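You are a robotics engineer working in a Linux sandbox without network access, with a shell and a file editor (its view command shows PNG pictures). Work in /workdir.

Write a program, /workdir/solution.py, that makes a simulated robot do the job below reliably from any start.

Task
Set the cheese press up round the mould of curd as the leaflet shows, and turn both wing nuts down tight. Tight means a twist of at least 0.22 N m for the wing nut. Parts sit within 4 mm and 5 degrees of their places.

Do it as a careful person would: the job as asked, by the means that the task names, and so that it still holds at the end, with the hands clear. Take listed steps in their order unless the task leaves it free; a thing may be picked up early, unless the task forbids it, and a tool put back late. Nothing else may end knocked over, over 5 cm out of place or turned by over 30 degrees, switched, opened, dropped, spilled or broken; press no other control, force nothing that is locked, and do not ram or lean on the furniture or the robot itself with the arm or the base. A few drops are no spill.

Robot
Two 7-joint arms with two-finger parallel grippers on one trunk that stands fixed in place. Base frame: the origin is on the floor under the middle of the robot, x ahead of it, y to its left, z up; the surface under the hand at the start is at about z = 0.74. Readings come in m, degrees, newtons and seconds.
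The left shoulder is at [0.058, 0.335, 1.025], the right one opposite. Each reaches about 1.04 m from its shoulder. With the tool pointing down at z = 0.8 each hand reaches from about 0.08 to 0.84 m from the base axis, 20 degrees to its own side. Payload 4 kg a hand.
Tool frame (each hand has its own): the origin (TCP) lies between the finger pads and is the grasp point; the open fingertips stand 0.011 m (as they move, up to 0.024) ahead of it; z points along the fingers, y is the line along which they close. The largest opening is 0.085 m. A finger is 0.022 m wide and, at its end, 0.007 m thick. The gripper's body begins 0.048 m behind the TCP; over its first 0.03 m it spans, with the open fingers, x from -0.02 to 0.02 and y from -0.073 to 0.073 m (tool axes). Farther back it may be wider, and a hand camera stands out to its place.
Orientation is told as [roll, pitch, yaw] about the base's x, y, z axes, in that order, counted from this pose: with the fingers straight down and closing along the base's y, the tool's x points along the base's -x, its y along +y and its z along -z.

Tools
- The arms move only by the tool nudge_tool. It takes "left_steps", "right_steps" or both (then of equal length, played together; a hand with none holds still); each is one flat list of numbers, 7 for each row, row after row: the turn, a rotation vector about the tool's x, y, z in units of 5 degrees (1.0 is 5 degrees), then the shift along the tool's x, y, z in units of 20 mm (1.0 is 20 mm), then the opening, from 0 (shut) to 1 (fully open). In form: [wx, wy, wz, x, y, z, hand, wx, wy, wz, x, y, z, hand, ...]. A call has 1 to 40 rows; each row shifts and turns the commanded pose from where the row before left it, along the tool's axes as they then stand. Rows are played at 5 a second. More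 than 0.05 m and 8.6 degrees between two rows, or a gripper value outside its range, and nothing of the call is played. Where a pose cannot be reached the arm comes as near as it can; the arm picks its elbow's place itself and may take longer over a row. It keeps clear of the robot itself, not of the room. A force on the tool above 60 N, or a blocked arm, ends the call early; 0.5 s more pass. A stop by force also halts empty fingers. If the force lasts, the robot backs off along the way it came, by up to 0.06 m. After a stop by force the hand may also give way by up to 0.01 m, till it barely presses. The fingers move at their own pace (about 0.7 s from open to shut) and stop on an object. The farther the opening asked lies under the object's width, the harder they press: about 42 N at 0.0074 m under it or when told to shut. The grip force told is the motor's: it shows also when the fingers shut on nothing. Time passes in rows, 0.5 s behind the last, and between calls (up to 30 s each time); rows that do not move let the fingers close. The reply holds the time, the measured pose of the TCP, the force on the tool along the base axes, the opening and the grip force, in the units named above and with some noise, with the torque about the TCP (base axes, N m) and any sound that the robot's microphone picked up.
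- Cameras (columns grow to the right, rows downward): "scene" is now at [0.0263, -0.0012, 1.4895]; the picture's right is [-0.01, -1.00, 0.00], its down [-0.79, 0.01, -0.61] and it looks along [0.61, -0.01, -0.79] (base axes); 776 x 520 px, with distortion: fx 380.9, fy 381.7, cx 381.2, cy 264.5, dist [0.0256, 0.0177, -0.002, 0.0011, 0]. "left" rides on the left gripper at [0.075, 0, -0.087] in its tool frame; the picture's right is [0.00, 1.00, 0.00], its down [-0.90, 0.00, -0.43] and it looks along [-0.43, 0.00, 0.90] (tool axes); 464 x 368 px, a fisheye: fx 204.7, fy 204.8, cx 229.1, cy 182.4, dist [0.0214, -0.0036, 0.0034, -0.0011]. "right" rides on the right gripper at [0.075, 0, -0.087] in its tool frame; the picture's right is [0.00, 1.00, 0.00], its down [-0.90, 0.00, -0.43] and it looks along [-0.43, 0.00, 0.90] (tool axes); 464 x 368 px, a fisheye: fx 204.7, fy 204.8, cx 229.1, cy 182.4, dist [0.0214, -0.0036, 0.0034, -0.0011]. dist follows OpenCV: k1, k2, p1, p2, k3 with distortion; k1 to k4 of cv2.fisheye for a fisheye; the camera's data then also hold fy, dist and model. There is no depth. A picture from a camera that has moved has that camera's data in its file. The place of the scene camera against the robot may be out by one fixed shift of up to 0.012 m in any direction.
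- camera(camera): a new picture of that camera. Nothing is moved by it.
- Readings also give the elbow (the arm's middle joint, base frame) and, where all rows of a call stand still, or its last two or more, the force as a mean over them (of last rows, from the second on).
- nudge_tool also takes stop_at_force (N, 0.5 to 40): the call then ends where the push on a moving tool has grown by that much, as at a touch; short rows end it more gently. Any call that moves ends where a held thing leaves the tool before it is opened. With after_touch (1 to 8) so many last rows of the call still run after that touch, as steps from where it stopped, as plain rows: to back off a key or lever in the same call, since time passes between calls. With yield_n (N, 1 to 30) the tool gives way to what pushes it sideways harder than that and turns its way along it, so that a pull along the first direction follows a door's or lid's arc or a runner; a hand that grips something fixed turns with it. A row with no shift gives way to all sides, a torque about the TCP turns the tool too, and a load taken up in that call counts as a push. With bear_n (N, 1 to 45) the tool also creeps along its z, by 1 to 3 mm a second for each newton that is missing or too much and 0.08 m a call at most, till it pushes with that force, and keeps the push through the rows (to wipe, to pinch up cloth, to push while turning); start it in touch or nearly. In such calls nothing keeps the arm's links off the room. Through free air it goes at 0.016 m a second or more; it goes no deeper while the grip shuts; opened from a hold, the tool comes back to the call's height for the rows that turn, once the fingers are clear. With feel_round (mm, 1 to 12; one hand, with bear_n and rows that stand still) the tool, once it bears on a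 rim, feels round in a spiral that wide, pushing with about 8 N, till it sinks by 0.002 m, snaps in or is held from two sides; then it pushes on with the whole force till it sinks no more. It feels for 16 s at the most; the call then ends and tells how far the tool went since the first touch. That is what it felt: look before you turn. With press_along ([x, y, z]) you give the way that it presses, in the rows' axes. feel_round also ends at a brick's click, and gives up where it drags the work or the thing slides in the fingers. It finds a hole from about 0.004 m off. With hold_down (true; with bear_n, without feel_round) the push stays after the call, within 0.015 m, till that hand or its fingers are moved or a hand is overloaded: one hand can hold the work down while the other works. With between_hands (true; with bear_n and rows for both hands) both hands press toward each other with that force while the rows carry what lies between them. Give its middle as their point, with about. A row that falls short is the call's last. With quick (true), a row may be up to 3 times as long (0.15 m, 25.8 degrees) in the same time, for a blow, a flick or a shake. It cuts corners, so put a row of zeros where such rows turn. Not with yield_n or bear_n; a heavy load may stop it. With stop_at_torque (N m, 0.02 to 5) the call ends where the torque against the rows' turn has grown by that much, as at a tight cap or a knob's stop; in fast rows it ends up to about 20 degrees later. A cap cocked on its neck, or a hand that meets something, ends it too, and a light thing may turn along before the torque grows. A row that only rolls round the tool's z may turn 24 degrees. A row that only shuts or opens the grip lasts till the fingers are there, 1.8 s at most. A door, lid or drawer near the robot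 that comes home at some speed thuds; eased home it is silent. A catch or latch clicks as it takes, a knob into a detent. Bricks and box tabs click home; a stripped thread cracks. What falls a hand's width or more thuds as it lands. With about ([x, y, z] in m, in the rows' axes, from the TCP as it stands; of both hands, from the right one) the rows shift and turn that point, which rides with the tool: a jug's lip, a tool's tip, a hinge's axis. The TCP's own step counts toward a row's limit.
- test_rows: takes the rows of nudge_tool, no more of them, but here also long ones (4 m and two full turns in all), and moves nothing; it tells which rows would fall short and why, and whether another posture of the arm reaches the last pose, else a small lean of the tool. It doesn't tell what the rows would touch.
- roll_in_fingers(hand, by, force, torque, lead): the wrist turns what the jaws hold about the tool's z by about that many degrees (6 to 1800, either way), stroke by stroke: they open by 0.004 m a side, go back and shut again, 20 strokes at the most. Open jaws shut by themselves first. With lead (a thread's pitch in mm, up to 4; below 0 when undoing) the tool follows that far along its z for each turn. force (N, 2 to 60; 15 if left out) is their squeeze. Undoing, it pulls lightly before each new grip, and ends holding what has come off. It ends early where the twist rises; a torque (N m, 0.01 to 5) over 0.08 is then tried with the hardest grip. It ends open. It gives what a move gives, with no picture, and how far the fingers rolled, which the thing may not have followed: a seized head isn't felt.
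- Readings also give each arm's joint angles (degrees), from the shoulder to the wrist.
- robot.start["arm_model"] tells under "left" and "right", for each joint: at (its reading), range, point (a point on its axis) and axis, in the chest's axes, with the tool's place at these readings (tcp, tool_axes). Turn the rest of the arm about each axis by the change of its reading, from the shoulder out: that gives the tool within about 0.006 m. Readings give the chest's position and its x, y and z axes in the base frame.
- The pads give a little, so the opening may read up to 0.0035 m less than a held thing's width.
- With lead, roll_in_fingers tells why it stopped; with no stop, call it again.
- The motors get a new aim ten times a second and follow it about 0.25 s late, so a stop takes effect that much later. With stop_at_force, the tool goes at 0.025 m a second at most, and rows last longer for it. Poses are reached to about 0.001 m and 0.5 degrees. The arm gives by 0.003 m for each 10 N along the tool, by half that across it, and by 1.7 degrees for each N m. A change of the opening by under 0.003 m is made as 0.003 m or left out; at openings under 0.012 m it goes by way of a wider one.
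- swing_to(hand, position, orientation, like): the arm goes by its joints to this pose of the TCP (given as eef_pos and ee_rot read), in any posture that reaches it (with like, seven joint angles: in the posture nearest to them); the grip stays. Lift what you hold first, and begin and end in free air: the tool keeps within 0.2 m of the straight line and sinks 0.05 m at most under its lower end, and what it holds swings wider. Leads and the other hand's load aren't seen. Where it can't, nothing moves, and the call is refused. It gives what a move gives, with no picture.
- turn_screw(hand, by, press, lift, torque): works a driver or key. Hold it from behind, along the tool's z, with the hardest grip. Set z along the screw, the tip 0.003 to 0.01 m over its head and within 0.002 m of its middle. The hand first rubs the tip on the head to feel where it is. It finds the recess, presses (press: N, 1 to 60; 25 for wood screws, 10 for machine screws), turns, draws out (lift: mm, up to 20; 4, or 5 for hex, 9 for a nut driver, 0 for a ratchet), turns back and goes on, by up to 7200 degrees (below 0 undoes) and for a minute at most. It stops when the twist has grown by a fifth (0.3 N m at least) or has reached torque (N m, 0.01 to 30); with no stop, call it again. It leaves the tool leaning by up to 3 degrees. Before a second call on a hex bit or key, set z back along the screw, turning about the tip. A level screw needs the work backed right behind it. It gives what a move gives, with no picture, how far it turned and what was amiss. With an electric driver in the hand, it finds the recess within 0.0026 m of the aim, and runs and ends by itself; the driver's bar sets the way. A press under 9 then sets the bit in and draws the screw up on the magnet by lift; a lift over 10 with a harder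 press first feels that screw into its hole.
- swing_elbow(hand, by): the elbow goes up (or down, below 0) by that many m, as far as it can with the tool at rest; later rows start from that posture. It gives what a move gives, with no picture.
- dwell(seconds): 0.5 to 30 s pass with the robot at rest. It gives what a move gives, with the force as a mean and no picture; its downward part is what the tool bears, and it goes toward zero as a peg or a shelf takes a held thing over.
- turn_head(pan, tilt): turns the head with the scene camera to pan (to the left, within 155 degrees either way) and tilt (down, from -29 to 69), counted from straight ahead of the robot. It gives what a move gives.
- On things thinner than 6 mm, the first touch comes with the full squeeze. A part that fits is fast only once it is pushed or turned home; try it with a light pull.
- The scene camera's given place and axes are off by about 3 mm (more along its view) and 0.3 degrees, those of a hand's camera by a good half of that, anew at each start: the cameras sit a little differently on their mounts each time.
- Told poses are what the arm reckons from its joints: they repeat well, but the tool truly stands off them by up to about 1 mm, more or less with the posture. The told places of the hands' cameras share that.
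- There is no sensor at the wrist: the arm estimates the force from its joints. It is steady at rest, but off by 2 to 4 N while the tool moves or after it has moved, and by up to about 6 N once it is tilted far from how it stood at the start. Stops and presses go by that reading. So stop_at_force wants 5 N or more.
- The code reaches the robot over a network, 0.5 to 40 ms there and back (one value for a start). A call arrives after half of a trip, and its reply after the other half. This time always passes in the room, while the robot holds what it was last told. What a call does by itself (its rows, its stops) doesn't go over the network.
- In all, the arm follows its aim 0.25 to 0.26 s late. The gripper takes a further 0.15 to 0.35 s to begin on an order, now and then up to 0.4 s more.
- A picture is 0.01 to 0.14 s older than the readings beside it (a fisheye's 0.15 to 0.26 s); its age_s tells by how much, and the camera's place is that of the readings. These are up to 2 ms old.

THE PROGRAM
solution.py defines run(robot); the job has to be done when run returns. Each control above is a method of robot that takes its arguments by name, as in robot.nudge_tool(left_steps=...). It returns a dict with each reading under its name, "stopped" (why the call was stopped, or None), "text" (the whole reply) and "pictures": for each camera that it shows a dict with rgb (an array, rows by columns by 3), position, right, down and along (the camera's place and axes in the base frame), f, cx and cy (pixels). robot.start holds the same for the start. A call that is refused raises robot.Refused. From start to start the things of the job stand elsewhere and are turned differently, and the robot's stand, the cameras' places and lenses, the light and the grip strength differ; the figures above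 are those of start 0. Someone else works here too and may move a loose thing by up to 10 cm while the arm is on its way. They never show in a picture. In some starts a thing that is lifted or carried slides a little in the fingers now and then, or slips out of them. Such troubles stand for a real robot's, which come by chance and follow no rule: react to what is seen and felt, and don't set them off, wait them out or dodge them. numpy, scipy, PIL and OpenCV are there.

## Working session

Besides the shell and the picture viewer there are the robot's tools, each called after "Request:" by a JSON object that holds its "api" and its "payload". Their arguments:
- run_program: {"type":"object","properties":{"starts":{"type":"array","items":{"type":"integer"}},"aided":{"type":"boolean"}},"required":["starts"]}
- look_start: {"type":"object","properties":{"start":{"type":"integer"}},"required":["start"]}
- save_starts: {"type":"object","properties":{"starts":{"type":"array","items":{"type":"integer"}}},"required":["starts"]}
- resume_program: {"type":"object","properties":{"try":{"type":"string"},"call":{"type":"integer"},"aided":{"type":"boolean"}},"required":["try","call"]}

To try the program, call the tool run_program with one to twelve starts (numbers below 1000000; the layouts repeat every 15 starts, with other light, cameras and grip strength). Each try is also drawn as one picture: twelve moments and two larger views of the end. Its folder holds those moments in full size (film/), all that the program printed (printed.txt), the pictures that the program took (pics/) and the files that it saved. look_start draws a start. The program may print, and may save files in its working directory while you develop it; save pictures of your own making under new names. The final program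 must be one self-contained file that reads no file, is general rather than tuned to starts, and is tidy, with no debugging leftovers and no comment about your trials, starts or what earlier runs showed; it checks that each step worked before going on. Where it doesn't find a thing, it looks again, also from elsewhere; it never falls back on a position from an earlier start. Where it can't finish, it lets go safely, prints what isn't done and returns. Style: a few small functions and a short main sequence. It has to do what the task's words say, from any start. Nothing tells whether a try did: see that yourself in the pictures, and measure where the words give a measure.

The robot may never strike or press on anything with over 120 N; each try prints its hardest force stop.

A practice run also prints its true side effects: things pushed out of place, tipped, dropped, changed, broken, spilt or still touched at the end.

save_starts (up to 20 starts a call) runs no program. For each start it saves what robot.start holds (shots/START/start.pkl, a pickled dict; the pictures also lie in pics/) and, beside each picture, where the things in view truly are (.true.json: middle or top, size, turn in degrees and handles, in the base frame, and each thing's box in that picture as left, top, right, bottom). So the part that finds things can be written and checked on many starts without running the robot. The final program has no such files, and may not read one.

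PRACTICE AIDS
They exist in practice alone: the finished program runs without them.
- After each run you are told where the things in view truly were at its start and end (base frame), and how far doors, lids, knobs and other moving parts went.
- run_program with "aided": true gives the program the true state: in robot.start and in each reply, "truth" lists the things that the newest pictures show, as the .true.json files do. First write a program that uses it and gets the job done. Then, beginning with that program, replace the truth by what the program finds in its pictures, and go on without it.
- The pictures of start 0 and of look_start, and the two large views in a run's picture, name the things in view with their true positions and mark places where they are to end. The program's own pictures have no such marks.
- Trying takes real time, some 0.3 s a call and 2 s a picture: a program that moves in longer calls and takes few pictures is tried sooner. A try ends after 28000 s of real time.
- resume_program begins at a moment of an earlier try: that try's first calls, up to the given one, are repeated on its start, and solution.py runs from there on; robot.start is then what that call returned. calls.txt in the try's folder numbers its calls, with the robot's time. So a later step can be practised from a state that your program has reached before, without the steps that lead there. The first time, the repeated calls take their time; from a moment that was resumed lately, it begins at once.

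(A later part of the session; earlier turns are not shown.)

```bash
cd /workdir; cat src/f_bench.py src/g_work.py
```

```text
# ---------------------------------------------------------------- what is known of the table

VANTAGES = [(-0.09, 0.23), (-0.05, 0.38), (0.03, 0.12), (-0.15, 0.08)]
FLAT = [0.003, 0.003, 0, 0, 0, 0.05]


class Bench:
    """The press, the loose parts and whatever else stands there. Placed parts are kept in the base's frame."""

    def __init__(self, robot):
        self.robot = robot
        self.arms = [Arm(robot, 'left'), Arm(robot, 'right')]
        self.base = None
        self.loose, self.placed, self.clutter = [], [], np.zeros((0, 4))

    def rods(self):
        return [Part(ROD, self.base @ pose([x, 0, 0])) for x in (ROD_SPAN, -ROD_SPAN)]

    def stack(self):
        return [Part(part.kind, self.base @ part.frame) for part in self.placed]

    def obstacles(self, leaving=None):
        parts = [Part(BASE, self.base), *self.rods(), *self.stack(), *self.loose]
        corners = [[*apply(self.base, [sx * x, sy * y, 0])[:2], radius, top] for sx in (1, -1) for sy in (1, -1)
                   for x, y, radius, top in ((0.095, 0.06, 0.024, BOARD), (0.049, 0.049, 0.003, DISH.entry))]
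        walls = [[x, self.base[1, 3] + side * (SIDE_ROOM + 0.1), 0.1, 2.0]
                 for x in np.arange(0.2, 1.1, 0.05) for side in (1, -1)]
        return np.vstack([*(posts(part) for part in parts if part is not leaving), corners, walls, self.clutter])

    def chart(self, view, known=()):
        middle = [0.6, 0] if self.base is None else self.base[:2, 3]
        chart = Chart(view, (abs(CELLS[..., :2] - middle) < [0.2, 0.5]).all(-1))
        for part in known:
            chart.claim(bulk(part))
        return chart

    def press(self):
        return [Part(BASE, self.base), *self.rods(), *self.stack()]

    def find_base(self, views):
        """Searches for the base; of its two like ends, keeps the one that it was known by."""
        found = find([self.chart(view) for view in views], BASE)
        if found:
            end = [0, 1, 0, 0] if self.base is None else self.base[:, 0]
            self.base = max(spins(found.frame, 180), key=lambda frame: frame[:, 0] @ end)
        return found

    def sight_base(self, view):
        """Corrects the base's place from a picture; tells whether it is seen."""
        for part in self.stack():
            view.hide(bulk(part))
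        frame, match = fit(view, BOARD_OUTLINE, self.base, 0.007, FLAT, np.arange(-3, 3.1))
        if match > BOARD_MATCH:
            self.base = frame
        return match > BOARD_MATCH

    def survey(self, vantage):
        """Finds the base and all loose parts, with the head's camera and both hands'."""
        for arm in self.arms:
            arm.opening = OPEN
            arm.park()
        scene = View(self.robot.camera(camera='scene')['pictures']['scene'])
        rough = self.find_base([scene])
        middle = [0.6, 0] if self.base is None else self.base[:2, 3]
        views = []
        for arm in self.arms:
            place = [middle[0] + vantage[0], middle[1] + vantage[1] * arm.side, TRAVEL + 0.02]
            arm.travel(arm.lifted(tool_pose(place, 0, 25)))
            views.append(arm.look())
            arm.park()
        exact = self.find_base(views)
        if self.base is None:
            return
        if rough and exact:
            scene.centre = scene.centre + exact.place - rough.place
        charts = [self.chart(view, self.press()) for view in (scene, *views)]
        self.loose = []
        for kind in ORDER:
            for _ in range(kind.count - sum(part.kind is kind for part in self.placed)):
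                part = find(charts, kind)
                if part:
                    self.loose.append(part)
                    for chart in charts:
                        chart.claim(bulk(part))
        self.clutter = charts[0].tall_things(self.base)

    def locate(self, kind):
        """A loose part of a kind; surveys the table from one vantage after another until there is one."""
        for vantage in [*VANTAGES, None]:
            parts = [part for part in self.loose if part.kind.name == kind.name]
            if parts:
                return max(parts, key=lambda part: part.score)
            if vantage:
                self.survey(vantage)
        raise Lost(f'no {kind.name} is to be seen')

    def find_again(self, part, kind, view):
        """Looks for a part from close by, and notes where it is now."""
        self.loose.remove(part)
        seen = find([self.chart(view, self.press() + self.loose)], kind)
        if seen:
            self.loose.append(seen)
        return seen

    def seats(self, kind):
        """The frames in which a part may next be set on the press."""
        spots = [(0, 0)]
        if kind.count == 2:
            spots = [(x, 0) for x in (ROD_SPAN, -ROD_SPAN)
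                     if not any(part.kind is kind and part.place[0] * x > 0 for part in self.placed)]
        elif kind.entry < ROD_TIP and self.placed:
            spots = [self.placed[-1].place[:2]]
        return [frame for spot in spots
                for frame in spins(self.base @ pose([*spot, kind.seat - TABLE]), 180 if kind.length > 0.05 else 15)]

    def plan(self, part):
        """Plans a part's way to the press. A lying nut is first stood up, or laid where that can be done."""
        obstacles = self.obstacles(part)
        if part.kind is not LYING_NUT:
            plan = plan_move(self.arms, part, self.seats(part.kind), obstacles)
        else:
            plan = plan_move(self.arms, part, [frame @ STOOD_UP for frame in spins(pose(part.place), 15)], obstacles)
            if not plan or plan.cost > 25:
                plan = plan_move(self.arms, part, self.handy_places(obstacles), obstacles)
        if not plan or plan.cost > 300:
            self.loose.remove(part)
            raise Trouble(f'the {part.kind.name} is out of reach')
        return plan

    def handy_places(self, obstacles):
        """Free places beside the press, turned towards the nearer shoulder."""
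        places = [self.base[:3, 3] + [x, y, 0] for x in (0.06, 0.0, -0.06) for y in (0.25, 0.32, -0.25, -0.32)]
        return [pose(place, azimuth_of(self.arms[int(place[1] < 0)].shoulder - place)) for place in places
                if min(np.linalg.norm(obstacles[:, :2] - place[:2], axis=1) - obstacles[:, 2]) > 0.06]


BOARD_MATCH = 0.4
STOOD_UP = pose([0, 0, 0.011], 0, -90) @ pose([0, 0, -0.0085])


# ---------------------------------------------------------------- moving parts

IN_HAND = [0.003, 0.002, 0.0015, 0.02, 0.03, 0.02]
DITHERS = np.array([(0, 0), (0, 0), (-1, 0), (1, 0), (0, 1), (0, -1), (-1.5, 1.5), (1.5, -1.5), (-1.5, -1.5)]) / 1000


def nearest_spin(part, frame):
    return max(spins(part.frame, part.kind.symmetry), key=lambda spun: spun[:, 0] @ frame[:, 0])


def approach(bench, kind):
    """Brings a hand over a part, and follows the part if it has been moved."""
    for _ in range(5):
        part = bench.locate(kind)
        plan = bench.plan(part)
        for arm in bench.arms:
            if arm is not plan.arm:
                arm.park()
        plan.arm.opening = min(OPEN, part.kind.width + part.kind.gap + 0.02)
        plan.arm.travel(shifted(plan.source @ plan.hold @ pose([0, 0, -0.04]), UP * 0.04))
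        seen = bench.find_again(part, kind, plan.arm.look())
        if seen and seen.kind is part.kind:
            source = nearest_spin(seen, plan.source)
            if np.linalg.norm(seen.place - part.place) < 0.012 and source[:, 0] @ plan.source[:, 0] > 0.98:
                plan.source = source
                return seen, plan
    raise Trouble(f'the {kind.name} is not where it was seen')


def pick_up(plan):
    arm, kind, tool = plan.arm, plan.kind, plan.source @ plan.hold
    arm.opening = kind.width + kind.gap
    arm.move(shifted(tool, UP * 0.035), step=0.015)
    if arm.lower(tool[2, 3]) > 0.003:
        raise Trouble(f'something is in the way beside the {kind.name}')
    arm.grip(0)
    if not arm.has(kind):
        raise Trouble(f'the fingers missed the {kind.name}')
    arm.rise()


def let_go(arm, kind):
    arm.grip(kind.width + 0.010)
    arm.rise()


def set_down(plan, frame):
    """Sets the held part on the table."""
    tool = frame @ plan.hold
    plan.arm.travel(shifted(tool, UP * 0.03))
    plan.arm.lower(tool[2, 3] - 0.001)
    let_go(plan.arm, plan.kind)


def sight_load(bench, plan):
    """Takes a picture; corrects the hold and the base's place from it."""
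    arm, kind = plan.arm, plan.kind
    view = arm.look()
    if not arm.has(kind):
        raise Trouble(f'the {kind.name} slipped out of the fingers')
    doubt = np.multiply(IN_HAND, [1, 1, 1, 1, 1, kind.length > 0])
    held, _ = fit(view, kind.outline, arm.pose @ np.linalg.inv(plan.hold), 0.005, doubt)
    plan.hold = np.linalg.inv(held) @ arm.pose
    view.hide(bulk(Part(kind, held)))
    seat, mark = np.linalg.inv(bench.base) @ plan.goal, copy(view)
    mark.clear = view.clear.copy()
    if not bench.sight_base(view):
        raise Trouble('the base is not where it was')
    plan.goal = bench.base @ seat
    return mark


def line_up(bench, plan):
    """Gives the part's goal, corrected by a close look at what it has to go into or over."""
    plan.arm.move(lookout(plan.kind, plan.goal) @ plan.hold, step=0.015)
    view = sight_load(bench, plan)
    if plan.kind in (DISH, MOULD):
        return plan.goal
    marks = bench.rods() if plan.kind.entry == ROD_TIP else bench.stack()[-1:]
    mark = min(marks, key=lambda part: np.linalg.norm(part.place - view.centre))
    frame, _ = fit(view, mark.kind.outline, mark.frame, 0.003, [0.002, 0.002, 0, 0, 0, 0])
    return shifted(plan.goal, frame[:3, 3] - mark.place)


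def insert(bench, plan):
    """Lowers the held part into its place; where it strikes, lifts it, looks again and tries a little aside."""
    arm, kind = plan.arm, plan.kind
    over = lookout(kind, plan.goal) @ plan.hold
    arm.travel(arm.lifted(over))
    sight_load(bench, plan)
    depth = kind.entry - kind.seat
    for dither in DITHERS:
        tool = line_up(bench, plan) @ pose([*dither, 0]) @ plan.hold
        arm.move(shifted(tool, UP * (depth + 0.012)), step=0.015)
        arm.settle(shifted(tool, UP * (depth + 0.005)))
        if arm.lower(tool[2, 3]) < depth / 2:
            return let_go(arm, kind)
        arm.move(shifted(tool, UP * (depth + 0.012)), step=0.005)
    raise Trouble(f'the {kind.name} does not go into its place')


def confirm(bench, plan):
    """Looks whether the part sits in its place, and notes it there."""
    arm, kind = plan.arm, plan.kind
    arm.opening = OPEN
    arm.move(arm.lifted(shifted(arm.aim, (plan.goal[:3, 3] - apply(arm.aim, CAMERA)) * [1, 1, 0])))
    view = arm.look()
    frame, match = fit(view, kind.outline, plan.goal, 0.006, np.multiply(FLAT, [1, 1, 1, 1, 1, kind.length > 0]))
    view.hide(bulk(Part(kind, frame)))
    bench.sight_base(view)
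    bench.placed.append(Part(kind, np.linalg.inv(bench.base) @ frame))


def install(bench, kind):
    """Fetches one part of a kind and sets it in its place on the press."""
    for _ in range(8):
        plan = None
        try:
            part, plan = approach(bench, kind)
            pick_up(plan)
            bench.loose.remove(part)
            if part.kind is LYING_NUT:
                set_down(plan, plan.goal)
                bench.loose.append(left_nut(plan.goal))
                continue
            insert(bench, plan)
            return confirm(bench, plan)
        except Trouble as trouble:
            print(f'{trouble}; trying again')
            if plan and plan.arm.has(plan.kind):
                set_down(plan, plan.source)
            elif plan:
                let_go(plan.arm, plan.kind)
    raise Lost(f'the {kind.name} could not be set in its place')


def left_nut(frame):
    """The nut that was set down in this frame of a lying nut."""
    if frame[2, 2] > 0.5:
        return Part(LYING_NUT, frame)
    return Part(NUT, pose([*apply(frame, [0, 0, 0.0085])[:2], TABLE], azimuth_of(frame[:, 1])))


CAMERA = [0.075, 0, -0.087]
```

```bash
cd /workdir; cat src/h_nuts.py src/x_lib.py src/x_debug.py
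```

```text
# ---------------------------------------------------------------- turning the nuts

FORK = 0.022            # the fingers stand this far apart to drive the wings
PLAY = 39               # degrees by which the wings then lag the hand
STROKE = 180 + PLAY
TIGHT = 0.33
QUICK_STROKES = 10      # the thread is free for at least so many half turns


def fork_pose(bench, nut):
    """The arm that turns a nut, and its tool's pose at the start of a full stroke."""
    middle = np.r_[apply(bench.base, [np.sign(nut.place[0]) * ROD_SPAN, 0, 0])[:2], NUT.seat + 0.008]
    choices = []
    for arm in bench.arms:
        for lean in (0, 3, 6, 8, 10, 12):
            tool = tool_pose(middle, azimuth_of(middle - arm.shoulder), lean) @ pose([0, 0, 0.009 - fingertip(FORK)])
            choices.append((arm.best_posture(tool)[1] + lean ** 2 / 4, arm, tool))
    return min(choices, key=lambda choice: choice[0])[1:]


def twist(arm):
    """The twist on the nut: by how much the hand's torque drops when the fingers open."""
    arm.rest()
    loaded = arm.moment[2]
    arm.grip(FORK + 0.012)
    arm.rest()
    drop = loaded - arm.moment[2]
    return drop


def turned(tool, since):
    return (azimuth_of((np.linalg.inv(since) @ tool)[:, 0]) + 30) % 360 - 30


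def slow_stroke(arm, start):
    """Turns to the end of the stroke or until the nut is tight; gives the twist."""
    felt = 0.0
    for _ in range(12):
        left = STROKE - turned(arm.aim, start)
        if left < 1:
            break
        if felt > 0.15:
            arm.roll(min(left, (TIGHT + 0.12 - felt) / 0.05), 2)
        elif not arm.roll(min(left, 120), 3, stop_at_torque=0.25):
            continue
        felt = twist(arm)
        if felt > TIGHT:
            break
        arm.grip(FORK)
    return felt


def turn_nut(bench, nut, quick):
    """Turns a nut down by half turns: so many quick ones, or if none, slow ones until it is tight."""
    arm, middle = fork_pose(bench, nut)
    for other in bench.arms:
        if other is not arm:
            other.park()
    start = middle @ pose(yaw=-STROKE / 2)
    arm.opening = 0.055
    arm.travel(shifted(middle, UP * 0.04))
    arm.roll((azimuth_of((np.linalg.inv(start) @ bench.base @ nut.frame)[:, 0]) % 180) - STROKE / 2, 23)
    arm.settle(shifted(arm.aim, -UP * 0.03))
    if arm.lower(middle[2, 3]) > 0.003:
        raise Lost('the fingers do not get round a wing nut')
    felt, total = 0.0, 0.0
    for stroke in range(quick or 12):
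        if stroke:
            arm.roll(-turned(arm.aim, start), 23)
            arm.settle(start)
        arm.grip(FORK)
        begun = turned(arm.aim, start)
        if quick:
            arm.roll(STROKE - begun, 20)
        else:
            felt = slow_stroke(arm, start)
        total += turned(arm.aim, start) - begun - PLAY
        arm.grip(0.055)
        if felt > TIGHT:
            break
    wings = np.linalg.inv(bench.base) @ arm.pose @ pose(yaw=-PLAY)
    nut.frame = pose(nut.place, azimuth_of(wings[:, 0]))
    arm.rise()
    if not quick and felt <= TIGHT:
        raise Lost('a wing nut does not get tight')
    return total


def tighten(bench):
    """Runs both nuts down, then tightens them in turn until neither gives."""
    nuts = [part for part in bench.placed if part.kind is NUT]
    for nut in nuts:
        turn_nut(bench, nut, QUICK_STROKES)
    for turn in range(6):
        if turn_nut(bench, nuts[(turn + 1) % 2], 0) < 25 and turn:
            return
    raise Lost('the wing nuts keep giving')


def run(robot):
    bench = Bench(robot)
    try:
        for kind in ORDER:
            for _ in range(kind.count):
                install(bench, kind)
        tighten(bench)
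        print('The press is set up and both wing nuts are tight.')
    except (Lost, Trouble) as failure:
        print(f'Not finished: {failure}.')
    for arm in bench.arms:
        arm.park()

import pickle
np.set_printoptions(precision=4, suppress=True, linewidth=170)
KINDS=[DISH,MOULD,DISC,BLOCK,WOOD_BAR,SPRING,METAL_BAR,COLLAR,NUT]
N=[0]
TN=dict(zip(KINDS+[LYING_NUT,BASE],['whey dish','cheese mould','yellow pressing disc','red pusher block','wooden pressing bar','spring','metal top bar','brass collar','wing nut','wing nut','cheese press base']))
def shot(arm,tag,cam=None,**kw):
    r=arm.robot.camera(camera=cam or arm.name); N[0]+=1
    pickle.dump(dict(pic=r['pictures'][cam or arm.name],tag=tag,tool=arm.pose,w=arm.width,side=arm.name,truth=r.get('truth'),**kw),open(f'v{N[0]:03d}_{tag}.pkl','wb'))
    return r['truth']
def say(a,tag):
    print(tag,a.name,'t',a.reply['time_s'],'p',a.pose[:3,3],'err',np.round((a.pose-a.aim)[:3,3]*1000,1),'F',a.force,'M',a.moment,'w',a.width,'j',np.round(a.joints),(a.reply['stopped'] or '')[:60])
def to_part(t):
    k=[k for k in KINDS if TN[k]==t['name']]
    if not k: return None
    k=k[0]; c=t['centre']
    if k is NUT and t['tilt']>60: return Part(LYING_NUT,pose([c[0],c[1],t['foot_top_z'][0]],t['yaw']-90))
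    return Part(k,pose([c[0],c[1],c[2]-k.height/2],t['yaw']))
def near(truth,name,c):
    L=[t for t in truth if t['name']==name.replace('lying ','')]
    if not L: print('   NOT LISTED',name); return None
    return min(L,key=lambda t:np.linalg.norm(np.array(t['centre'])-c))
def brief(t): return t and (t['name'],t['centre'],t['yaw'],t['tilt'],t['foot_top_z'])

import time
_look=Arm.look; _fit=fit; _find=find; _install=install; _confirm=confirm; _lower=Arm.lower; _twist=twist; _plan=Bench.plan; _turn=turn_nut; _read=Arm.read; _run=run
import inspect
S=dict(kind='',truth=[],bench=None,log=[],t=0)
def log(*a): S['log'].append(f"{S['t']:.0f} "+' '.join(map(str,a))); open('log.txt','w').write('\n'.join(S['log'])+'\n')
def read(self,reply):
    S['t']=reply.get('time_s',0)
    if reply.get('sound'): log('SOUND',reply['sound'])
    if reply['stopped'] and 'force on the tool changed' not in reply['stopped'] and 'torque grew' not in reply['stopped']: log('STOP',reply['stopped'][:200])
    return _read(self,reply)
Arm.read=read
def look(self):
    self.rest(); r=self.robot.camera(camera=self.name); N[0]+=1; fr=inspect.stack()[1]; L=fr.frame.f_locals; b=S['bench']
    S['truth']=r.get('truth') or []; plan=L.get('plan')
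    pickle.dump(dict(pic=r['pictures'][self.name],tool=self.pose,w=self.width,side=self.name,truth=r.get('truth'),mount=self.mount_error,base=b.base,kind=plan and plan.kind.name,
        hold=plan and plan.hold,goal=plan and plan.goal,source=plan and plan.source,placed=[(p.kind.name,p.frame) for p in b.placed],loose=[(p.kind.name,p.kind is LYING_NUT,p.frame) for p in b.loose]),open(f"v{N[0]:03d}_{S['kind']}_{fr.function}.pkl",'wb'))
    view=View(r['pictures'][self.name],self.pose,self.mount_error); view.hide_hand(self.width); return view
Arm.look=look
def vs_truth(kind,frame):
    if kind is ROD:
        B=[t for t in S['truth'] if t['name']==TN[BASE]]
        if not B: return ''
        B=pose(B[0]['centre'],B[0]['yaw']); d=min((frame[:2,3]-apply(B,[x,0,0])[:2] for x in (ROD_SPAN,-ROD_SPAN)),key=np.linalg.norm); return f'err {np.round(d*1000,1)}'
    L=[t for t in S['truth'] if t['name']==TN[kind]]
    if not L: return ''
    c=apply(frame,[0,0,0.098 if kind is BASE else kind.height/2]); t=min(L,key=lambda t:np.linalg.norm(c-t['centre']))
    return f"err {np.round((c-t['centre'])*1000,1)} truetilt {t['tilt']}"+(f" yaw {(azimuth_of(frame[:,0])-t['yaw']+90)%180-90:.1f}" if kind.length else '')
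def fit(view,outline,frame,*a,**k):
    f,m=_fit(view,outline,frame,*a,**k); who=inspect.stack()[1].function
    if who!='examine':
        kind=[q for q in KINDS+[BASE,ROD,LYING_NUT] if q.outline is outline][0]
        log(f"   v{N[0]} {who} {kind.name} m {m:.2f} vis {view.shows(outline,f):.2f} moved {np.round((f-frame)[:3,3]*1000,1)} tilt {np.degrees(np.arccos(min(1,f[2,2]))):.1f}",vs_truth(kind,f))
    return f,m
def find(charts,kind):
    p=_find(charts,kind); log(f'   v{N[0]} find',kind.name,p and f"{'lying' if p.kind is LYING_NUT else ''} {p.score:.2f} {np.round(p.place[:2],3)} {vs_truth(p.kind,p.frame) if len(charts)==1 else ''}"); return p
def plan(self,part):
    p=_plan(self,part); a=p.arm; c,d=a.coordinates(p.source@p.hold),a.coordinates(p.goal@p.hold)
    log(f"plan {p.kind.name} {a.name} cost {p.cost:.0f} from {np.round(c[:2],2)} h {c[3]:.0f} tilt {c[4]:.0f} to {np.round(d[:2],2)} h {d[3]:.0f} tilt {d[4]:.0f}"); return p
Bench.plan=plan
def lower(self,h):
    r=_lower(self,h); log(f'   lower {inspect.stack()[1].function} short {r*1000:.1f} F {self.force} w {self.width}'); return r
Arm.lower=lower
def install(bench,kind):
    S['bench']=bench; S['kind']=kind.name.split()[-1]; _install(bench,kind); log('PLACED',kind.name,np.round(bench.placed[-1].place*1000,1))
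def twist(arm):
    w=arm.width; r=_twist(arm); log(f'   twist {r:.2f} w {w}'); return r
def turn_nut(bench,nut,q):
    r=_turn(bench,nut,q); log('turned',q,round(r)); return r
_print=print
def print(*a): log(*a); _print(*a)
def run(robot):
    _run(robot); log('cpu',round(time.process_time())); _print('t',S['t'])
```

```bash
cd /workdir; cat dev.py; echo ------; cat u7.py; echo ------; cat u8.py; echo -----; cat u5.py; echo ----; cat vw.py; echo ----; cat t10.py; ls runs; nproc
```

```text
import glob,pickle,time
exec(''.join(open(f'/workdir/src/{n}.py').read() for n in ('a_head','b_arm','c0_outline','c_parts','d_view','e_find','f_bench','g_work','h_nuts','x_lib')))
from PIL import Image, ImageDraw
from mont import mont
def load(f): return pickle.load(open(f,'rb'))
def draw(view,items,half=None,s=4,label='',size=300):
    uv=np.vstack([view.project(apply(fr,view.trace(o,fr)[0])) for o,fr in items[:1]])
    c=(uv.max(0)+uv.min(0))/2; h=half or (uv.max(0)-uv.min(0)).max()/2+10
    x0,y0=np.round(c-h).astype(int); n=int(2*h); s=size/n
    im=Image.fromarray(view.picture['rgb']).crop((x0,y0,x0+n,y0+n)).resize((size,size),Image.BICUBIC); d=ImageDraw.Draw(im)
    for (o,fr),col in zip(items,((255,0,0),(0,255,255),(255,255,0))):
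        for u,v in (view.project(apply(fr,view.trace(o,fr)[0]))-[x0,y0]+0.5)*s: d.ellipse([u-1,v-1,u+1,v+1],fill=col)
    d.text((2,2),label,fill=(255,255,0)); return im
FLAT=[0.005,0.005,0,0,0,0.1]
def calib(views,base,tips=True):
    def scene(x):
        b=moved(base,np.r_[x[6:8],0,0,0,x[8]])
        return [(v.mount(x[:6]),BOARD_OUTLINE,b) for v in views]
    x=adjust(scene,[.002]*3+[.0005]*3+[.01,.01,.05])
    return x
class R: pass
_cal={}
def mount(run,side):
    s=int(run.split('start')[1].split('/')[0])
    if (s,side) not in _cal:
        r=R(); r.start=pickle.load(open(f'/workdir/shots/{s}/start.pkl','rb')); a=Arm(r,side); _cal[s,side]=mount_error_of(r.start['pictures'][side],a.pose)
    return _cal[s,side]
def view_of(f):
    d=load(f)
    if d['pic']['model']!='fisheye': return View(d['pic']),d
    v=View(d['pic'],d['tool'],d['mount'] if 'mount' in d else mount(f,d['side'])); v.hide_hand(d['w']); return v,d
def ortho(v,c,z,half,n=500,g=0.6):
    s=np.linspace(half,-half,n); X,Y=np.meshgrid(s,s,indexing='ij')
    im=cv2.remap(v.rgb,*[a.astype('float32') for a in np.moveaxis(v.project(np.stack([X+c[0],Y+c[1],0*X+z],-1)),-1,0)],cv2.INTER_CUBIC)
    return Image.fromarray((255*np.clip(im/255,0,1)**g).astype('uint8'))
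KN={k.name:k for k in KINDS}
def bench_of(d):
    b=Bench.__new__(Bench); b.base=d['base']; b.placed=[Part(KN[n],f) for n,f in d['placed']]; b.loose=[Part(LYING_NUT if l else KN[n],f) for n,l,f in d['loose']]; b.clutter=np.zeros((0,4)); return b
def tag(f): return f.split('/')[1].replace('start','s')+' '+f.split('/')[2][:12]
------
exec(open('dev.py').read())
import sys
from collections import defaultdict
R_=defaultdict(list); ims=[]
def nominal(kind,hold): return min((h for h,_ in holds(kind)),key=lambda h:np.linalg.norm((h-hold)[:3,:3])+30*np.linalg.norm((h-hold)[:3,3]))
for f in sorted(sum([glob.glob(g) for g in sys.argv[1].split(',')],[])):
    v,d=view_of(f); kind=KN[d['kind']]; hold=nominal(kind,d['hold']); prior=d['tool']@np.linalg.inv(hold)
    if prior[2,3]>0.956: continue
    b=bench_of(d); held,m=fit_held(v,kind,hold)
    v.hide(bulk(Part(kind,held))); c=v.clear.copy()
    for p in b.stack(): v.hide(bulk(p))
    b.base,mb=fit_flat(v,Part(BASE,b.base),0.007,np.arange(-3,3.1)); v.clear=c
    c=apply(held,[0,0,kind.height/2]); L=[t for t in d['truth'] if t['name']==TN[kind] and np.linalg.norm(c-t['centre'])<0.02]; B=[t for t in d['truth'] if t['name']==TN[BASE]]
    if not L or not B: continue
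    A=prior[:3,:3]; e=(c-L[0]['centre']); eb=(b.base[:3,3]-B[0]['centre'])*[1,1,0]; out=np.r_[(e-eb)@A*1000,m,np.degrees(np.arccos(held[2,2])),L[0]['tilt'],(held-prior)[:3,3]@A*1000]
    s=''
    if kind.entry==ROD_TIP:
        rod=min(b.rods(),key=lambda p:np.linalg.norm(p.place-v.centre)); fr,mt=fit(v,ROD.outline,rod.frame,(.002,.002,0),[.0007,.0007,0,0,0,0]); s=f'tip {np.round((fr-rod.frame)[:3,3]@A*1000,1)[:2]} {mt:.2f}'
        ims.append(draw(v,[(ROD.outline,rod.frame),(ROD.outline,fr)],half=14,label=f'{tag(f)} m{mt:.2f}',size=190))
    R_[kind.name].append(out)
    if len(sys.argv)>2: print(tag(f),d['side'][0],'rel',out[:3].round(1),f'm {m:.2f} tilt {out[4]:.1f}/{out[5]:.0f} mv',out[6:].round(1),s)
for k,X in R_.items(): X=np.array(X); print(f'{k:14}',len(X),'mean',X[:,:3].mean(0).round(1),'sd',X[:,:3].std(0).round(1),'max',abs(X[:,:3]).max(0).round(1),'m',X[:,3].min().round(2))
mont(ims[:48],'pics/a.png',8)
------
exec(open('dev.py').read())
import sys
def nominal(kind,hold): return min((h for h,_ in holds(kind)),key=lambda h:np.linalg.norm((h-hold)[:3,:3])+30*np.linalg.norm((h-hold)[:3,3]))
ims=[]
for f in sorted(sum([glob.glob(g) for g in sys.argv[1].split(',')],[])):
    v,d=view_of(f); kind=KN[d['kind']]; hold=nominal(kind,d['hold']); held,m=fit_held(v,kind,hold)
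    t=near(d['truth'],kind.name,held[:3,3]); print(brief(t),d['w'],apply(held,[0,0,kind.height/2]))
    tr=shifted(held,t['centre']-apply(held,[0,0,kind.height/2]))
    ims.append(draw(v,[(kind.outline,held),(kind.outline,tr)],size=780,label=tag(f)))
mont(ims,'pics/a.png',2)
-----
exec(open('dev.py').read())
import sys
from collections import defaultdict
P=defaultdict(lambda:defaultdict(list)); seen=set()
offs=np.arange(-2.4,2.41,0.2)/1000
def profile(v,feat,fr,sgn=1):
    pts=apply(fr,feat[:,0]); tang=feat[:,1]@fr[:3,:3].T; out=np.cross(tang,fr[:3,2])
    ok=np.sum((feat[:,2]@fr[:3,:3].T)*(v.centre-pts),1)>0
    px=v.project(pts[:,None]+offs[:,None]*out[:,None]); al=v.project(pts+1e-4*tang)-v.project(pts); n=unit(al[:,::-1]*[1,-1])
    s=v.edge_strength(px,n[:,None]); ok&=sample(v.clear,px).min(1)>0.9
    return (s/(s+0.08))[ok]
def sides(x,y,z): return {'side':np.vstack([path([(x,y),(-x,y)],z,0.004),path([(-x,-y),(x,-y)],z,0.004)]),'end':np.vstack([path([(-x,y),(-x,-y)],z,0.002),path([(x,-y),(x,y)],z,0.002)])}
F={DISH:{'rim .061':ring(.061,.02)},MOULD:{'rim .0468':ring(.0468,.06)},DISC:{'edge .0441':ring(.0441,.008),'knob .010':ring(.01,.031)},BLOCK:{'top .0205':ring(.0205,.036)},
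 WOOD_BAR:{**sides(.108,.017,.018),'hole .0052':np.vstack([ring(.0052,.018,x) for x in (.088,-.088)])},METAL_BAR:{**sides(.108,.014,.01),'hole .0052':np.vstack([ring(.0052,.01,x) for x in (.088,-.088)])},
 SPRING:{'out .0092':ring(.0092,.032),'in .006':ring(.006,.032),'low .006':ring(.006,0)},COLLAR:{'out .0106':ring(.0106,.009),'in .0049':ring(.0049,.009),'low .0049':ring(.0049,0)},NUT:{'out .0082':ring(.0082,.0115),'in .0045':ring(.0045,.0115)}}
for f in sorted(glob.glob(sys.argv[1])):
    what=f.split('_')[-1][:-4]
    if what=='survey': continue
    v,d=view_of(f); key=(f.split('/')[1],tuple(np.round(v.centre,2)),d['kind'])
    if key in seen or not d['kind']: continue
    seen.add(key); kind=KN[d['kind']]
    if kind is NUT and what=='approach': continue
    fr={'load':lambda:d['tool']@np.linalg.inv(d['hold']),'approach':lambda:d['source'],'confirm':lambda:d['goal']}[what]()
    L=[t for t in d['truth'] if t['name']==TN[kind] and np.linalg.norm(t['centre']-apply(fr,[0,0,kind.height/2]))<0.012]
    if not L or L[0]['tilt']>1: continue
    c=np.array(L[0]['centre']); z=TABLE if what=='approach' else np.mean(L[0]['foot_top_z'])/2+c[2]/2-kind.height/2
    fr=pose([c[0],c[1],z],azimuth_of(fr[:,0]))
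    fr,m=fit(v,kind.outline,fr,0.003,[.002,.002,0,0,0,.05*(kind.length>0)])
    for n,feat in F[kind].items(): P[kind.name,n][what].append(profile(v,feat,fr))
print(' '*36,' '.join(f'{o*1000:4.1f}' for o in offs))
for (k,n),D in P.items():
    for what in ('load','approach','confirm'):
        if D[what]: X=np.vstack(D[what]); print(f'{k[-9:]:10}{n:12}{what:9}{len(D[what]):4} ',' '.join(f'{x*100:4.0f}' for x in X.mean(0)))
----
import pickle,glob,sys,numpy as np
from PIL import Image, ImageDraw
from mont import mont
def load(f): return pickle.load(open(f,'rb'))
def im(f,crop=None,s=1.0):
    i=Image.fromarray(load(f)['pic']['rgb'])
    if crop: i=i.crop(crop)
    i=i.resize((int(i.width*s),int(i.height*s)),Image.BICUBIC)
    ImageDraw.Draw(i).text((3,3),f.split('/')[-1],fill=(255,255,0))
    return i
if __name__=='__main__':
    fs=sum([sorted(glob.glob(g)) for g in sys.argv[1].split(',')],[])
    s=float(sys.argv[2]) if len(sys.argv)>2 else 1.0
    cols=int(sys.argv[3]) if len(sys.argv)>3 else 4
    crop=eval(sys.argv[4]) if len(sys.argv)>4 else None
    mont([im(f,crop,s) for f in fs],'pics/a.png',cols)
----
exec(open('dev.py').read())
import sys
from collections import defaultdict
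THRESHOLD=0.0
table=(abs(CELLS[...,0]-0.62)<0.2)&(abs(CELLS[...,1])<0.45)
GOOD,BAD,MISS=defaultdict(list),defaultdict(list),defaultdict(list)
def hull(p): return apply(p.frame,p.kind.outline[:,0])
for s in range(int(sys.argv[1]),int(sys.argv[2])):
    fs=sorted(glob.glob(f'runs/015_start{s}/v*.pkl')); T=sum([load(f)['truth'] for f in fs],[])
    P=[]
    for t in T:
        p=Part(BASE,pose([*t['centre'][:2],TABLE],t['yaw'])) if t['name']=='cheese press base' else to_part(t)
        if p and not any(np.linalg.norm(p.place-q.place)<0.005 for q in P): P.append(p)
    t0=time.time()
    C=[Chart(view_of(f)[0],table) for f in fs]
    rough=find(C[:1],BASE); base=find(C[1:],BASE); C[0].view.centre+=base.place-rough.place; C[0]=Chart(C[0].view,table)
    for c in C:
        c.claim(np.vstack([hull(base),hull(base)*[1,1,0]+UP*TABLE]))
        for x in (-1,1): c.claim(apply(base.frame,np.vstack([ring(0.004,z,x*ROD_SPAN)[:,0] for z in (0.03,ROD_TIP-TABLE)])))
    for kind in ORDER:
        Q=[p for p in P if p.kind.name==kind.name]
        for k in range(kind.count):
            e=find(C,kind)
            if not e: MISS[kind.name].append(s); continue
            q=min(Q,key=lambda q:np.linalg.norm(q.place-e.place)); dd=np.linalg.norm((q.place-e.place)[:2])
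            dy=abs((azimuth_of(e.frame[:,0])-azimuth_of(q.frame[:,0])+q.kind.symmetry/2)%q.kind.symmetry-q.kind.symmetry/2) if q.kind.symmetry>15 else 0
            if dd<0.025: GOOD[kind.name].append((e.score,dd*1000,dy if e.kind is q.kind else 999))
            else: MISS[kind.name].append((s,round(e.score,2),tuple(e.place[:2].round(2))))
            for c in C: c.claim(bulk(e))
    t1=time.time()-t0
    O=C[0].tall_things(base.frame); im=np.clip(C[0].colours(0),0,255).astype('uint8'); im[C[0].seen==0]//=2
    for x,y,r,z in O: cv2.circle(im,(int((y-C[0].cells[0,0,1])/CELL),int((x-C[0].cells[0,0,0])/CELL)),1,(255,int((z-TABLE)*900),0),-1)
    Image.fromarray(im[::-1,::-1]).save(f'pics/o{s}.png')
    for kind in ORDER:
        e=find(C,kind)
        if e: BAD[kind.name].append((round(e.score,2),s,tuple(e.place[:2].round(2))))
print('time',t1)
for k in sorted(GOOD):
    X=np.array(GOOD[k]); print(k,len(X),'score',np.percentile(X[:,0],[0,20,50]).round(2),'err',np.percentile(X[:,1],[50,100]).round(0),'yaw',np.percentile(X[:,2],[50,80,100]).round(0),'bad',sorted(BAD[k])[::-1][:3],'miss',MISS[k][:5])
002_start1
003_start6
004_start0
005_start0
006_start1
007_start0
008_start0
009_start0
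009_start1
010_start0
010_start1
011_start1
012_start1
015_start15
015_start16
015_start17
015_start18
015_start19
015_start20
015_start21
015_start22
015_start23
015_start24
015_start25
015_start26
016_start0
016_start1
016_start12
016_start3
2
```

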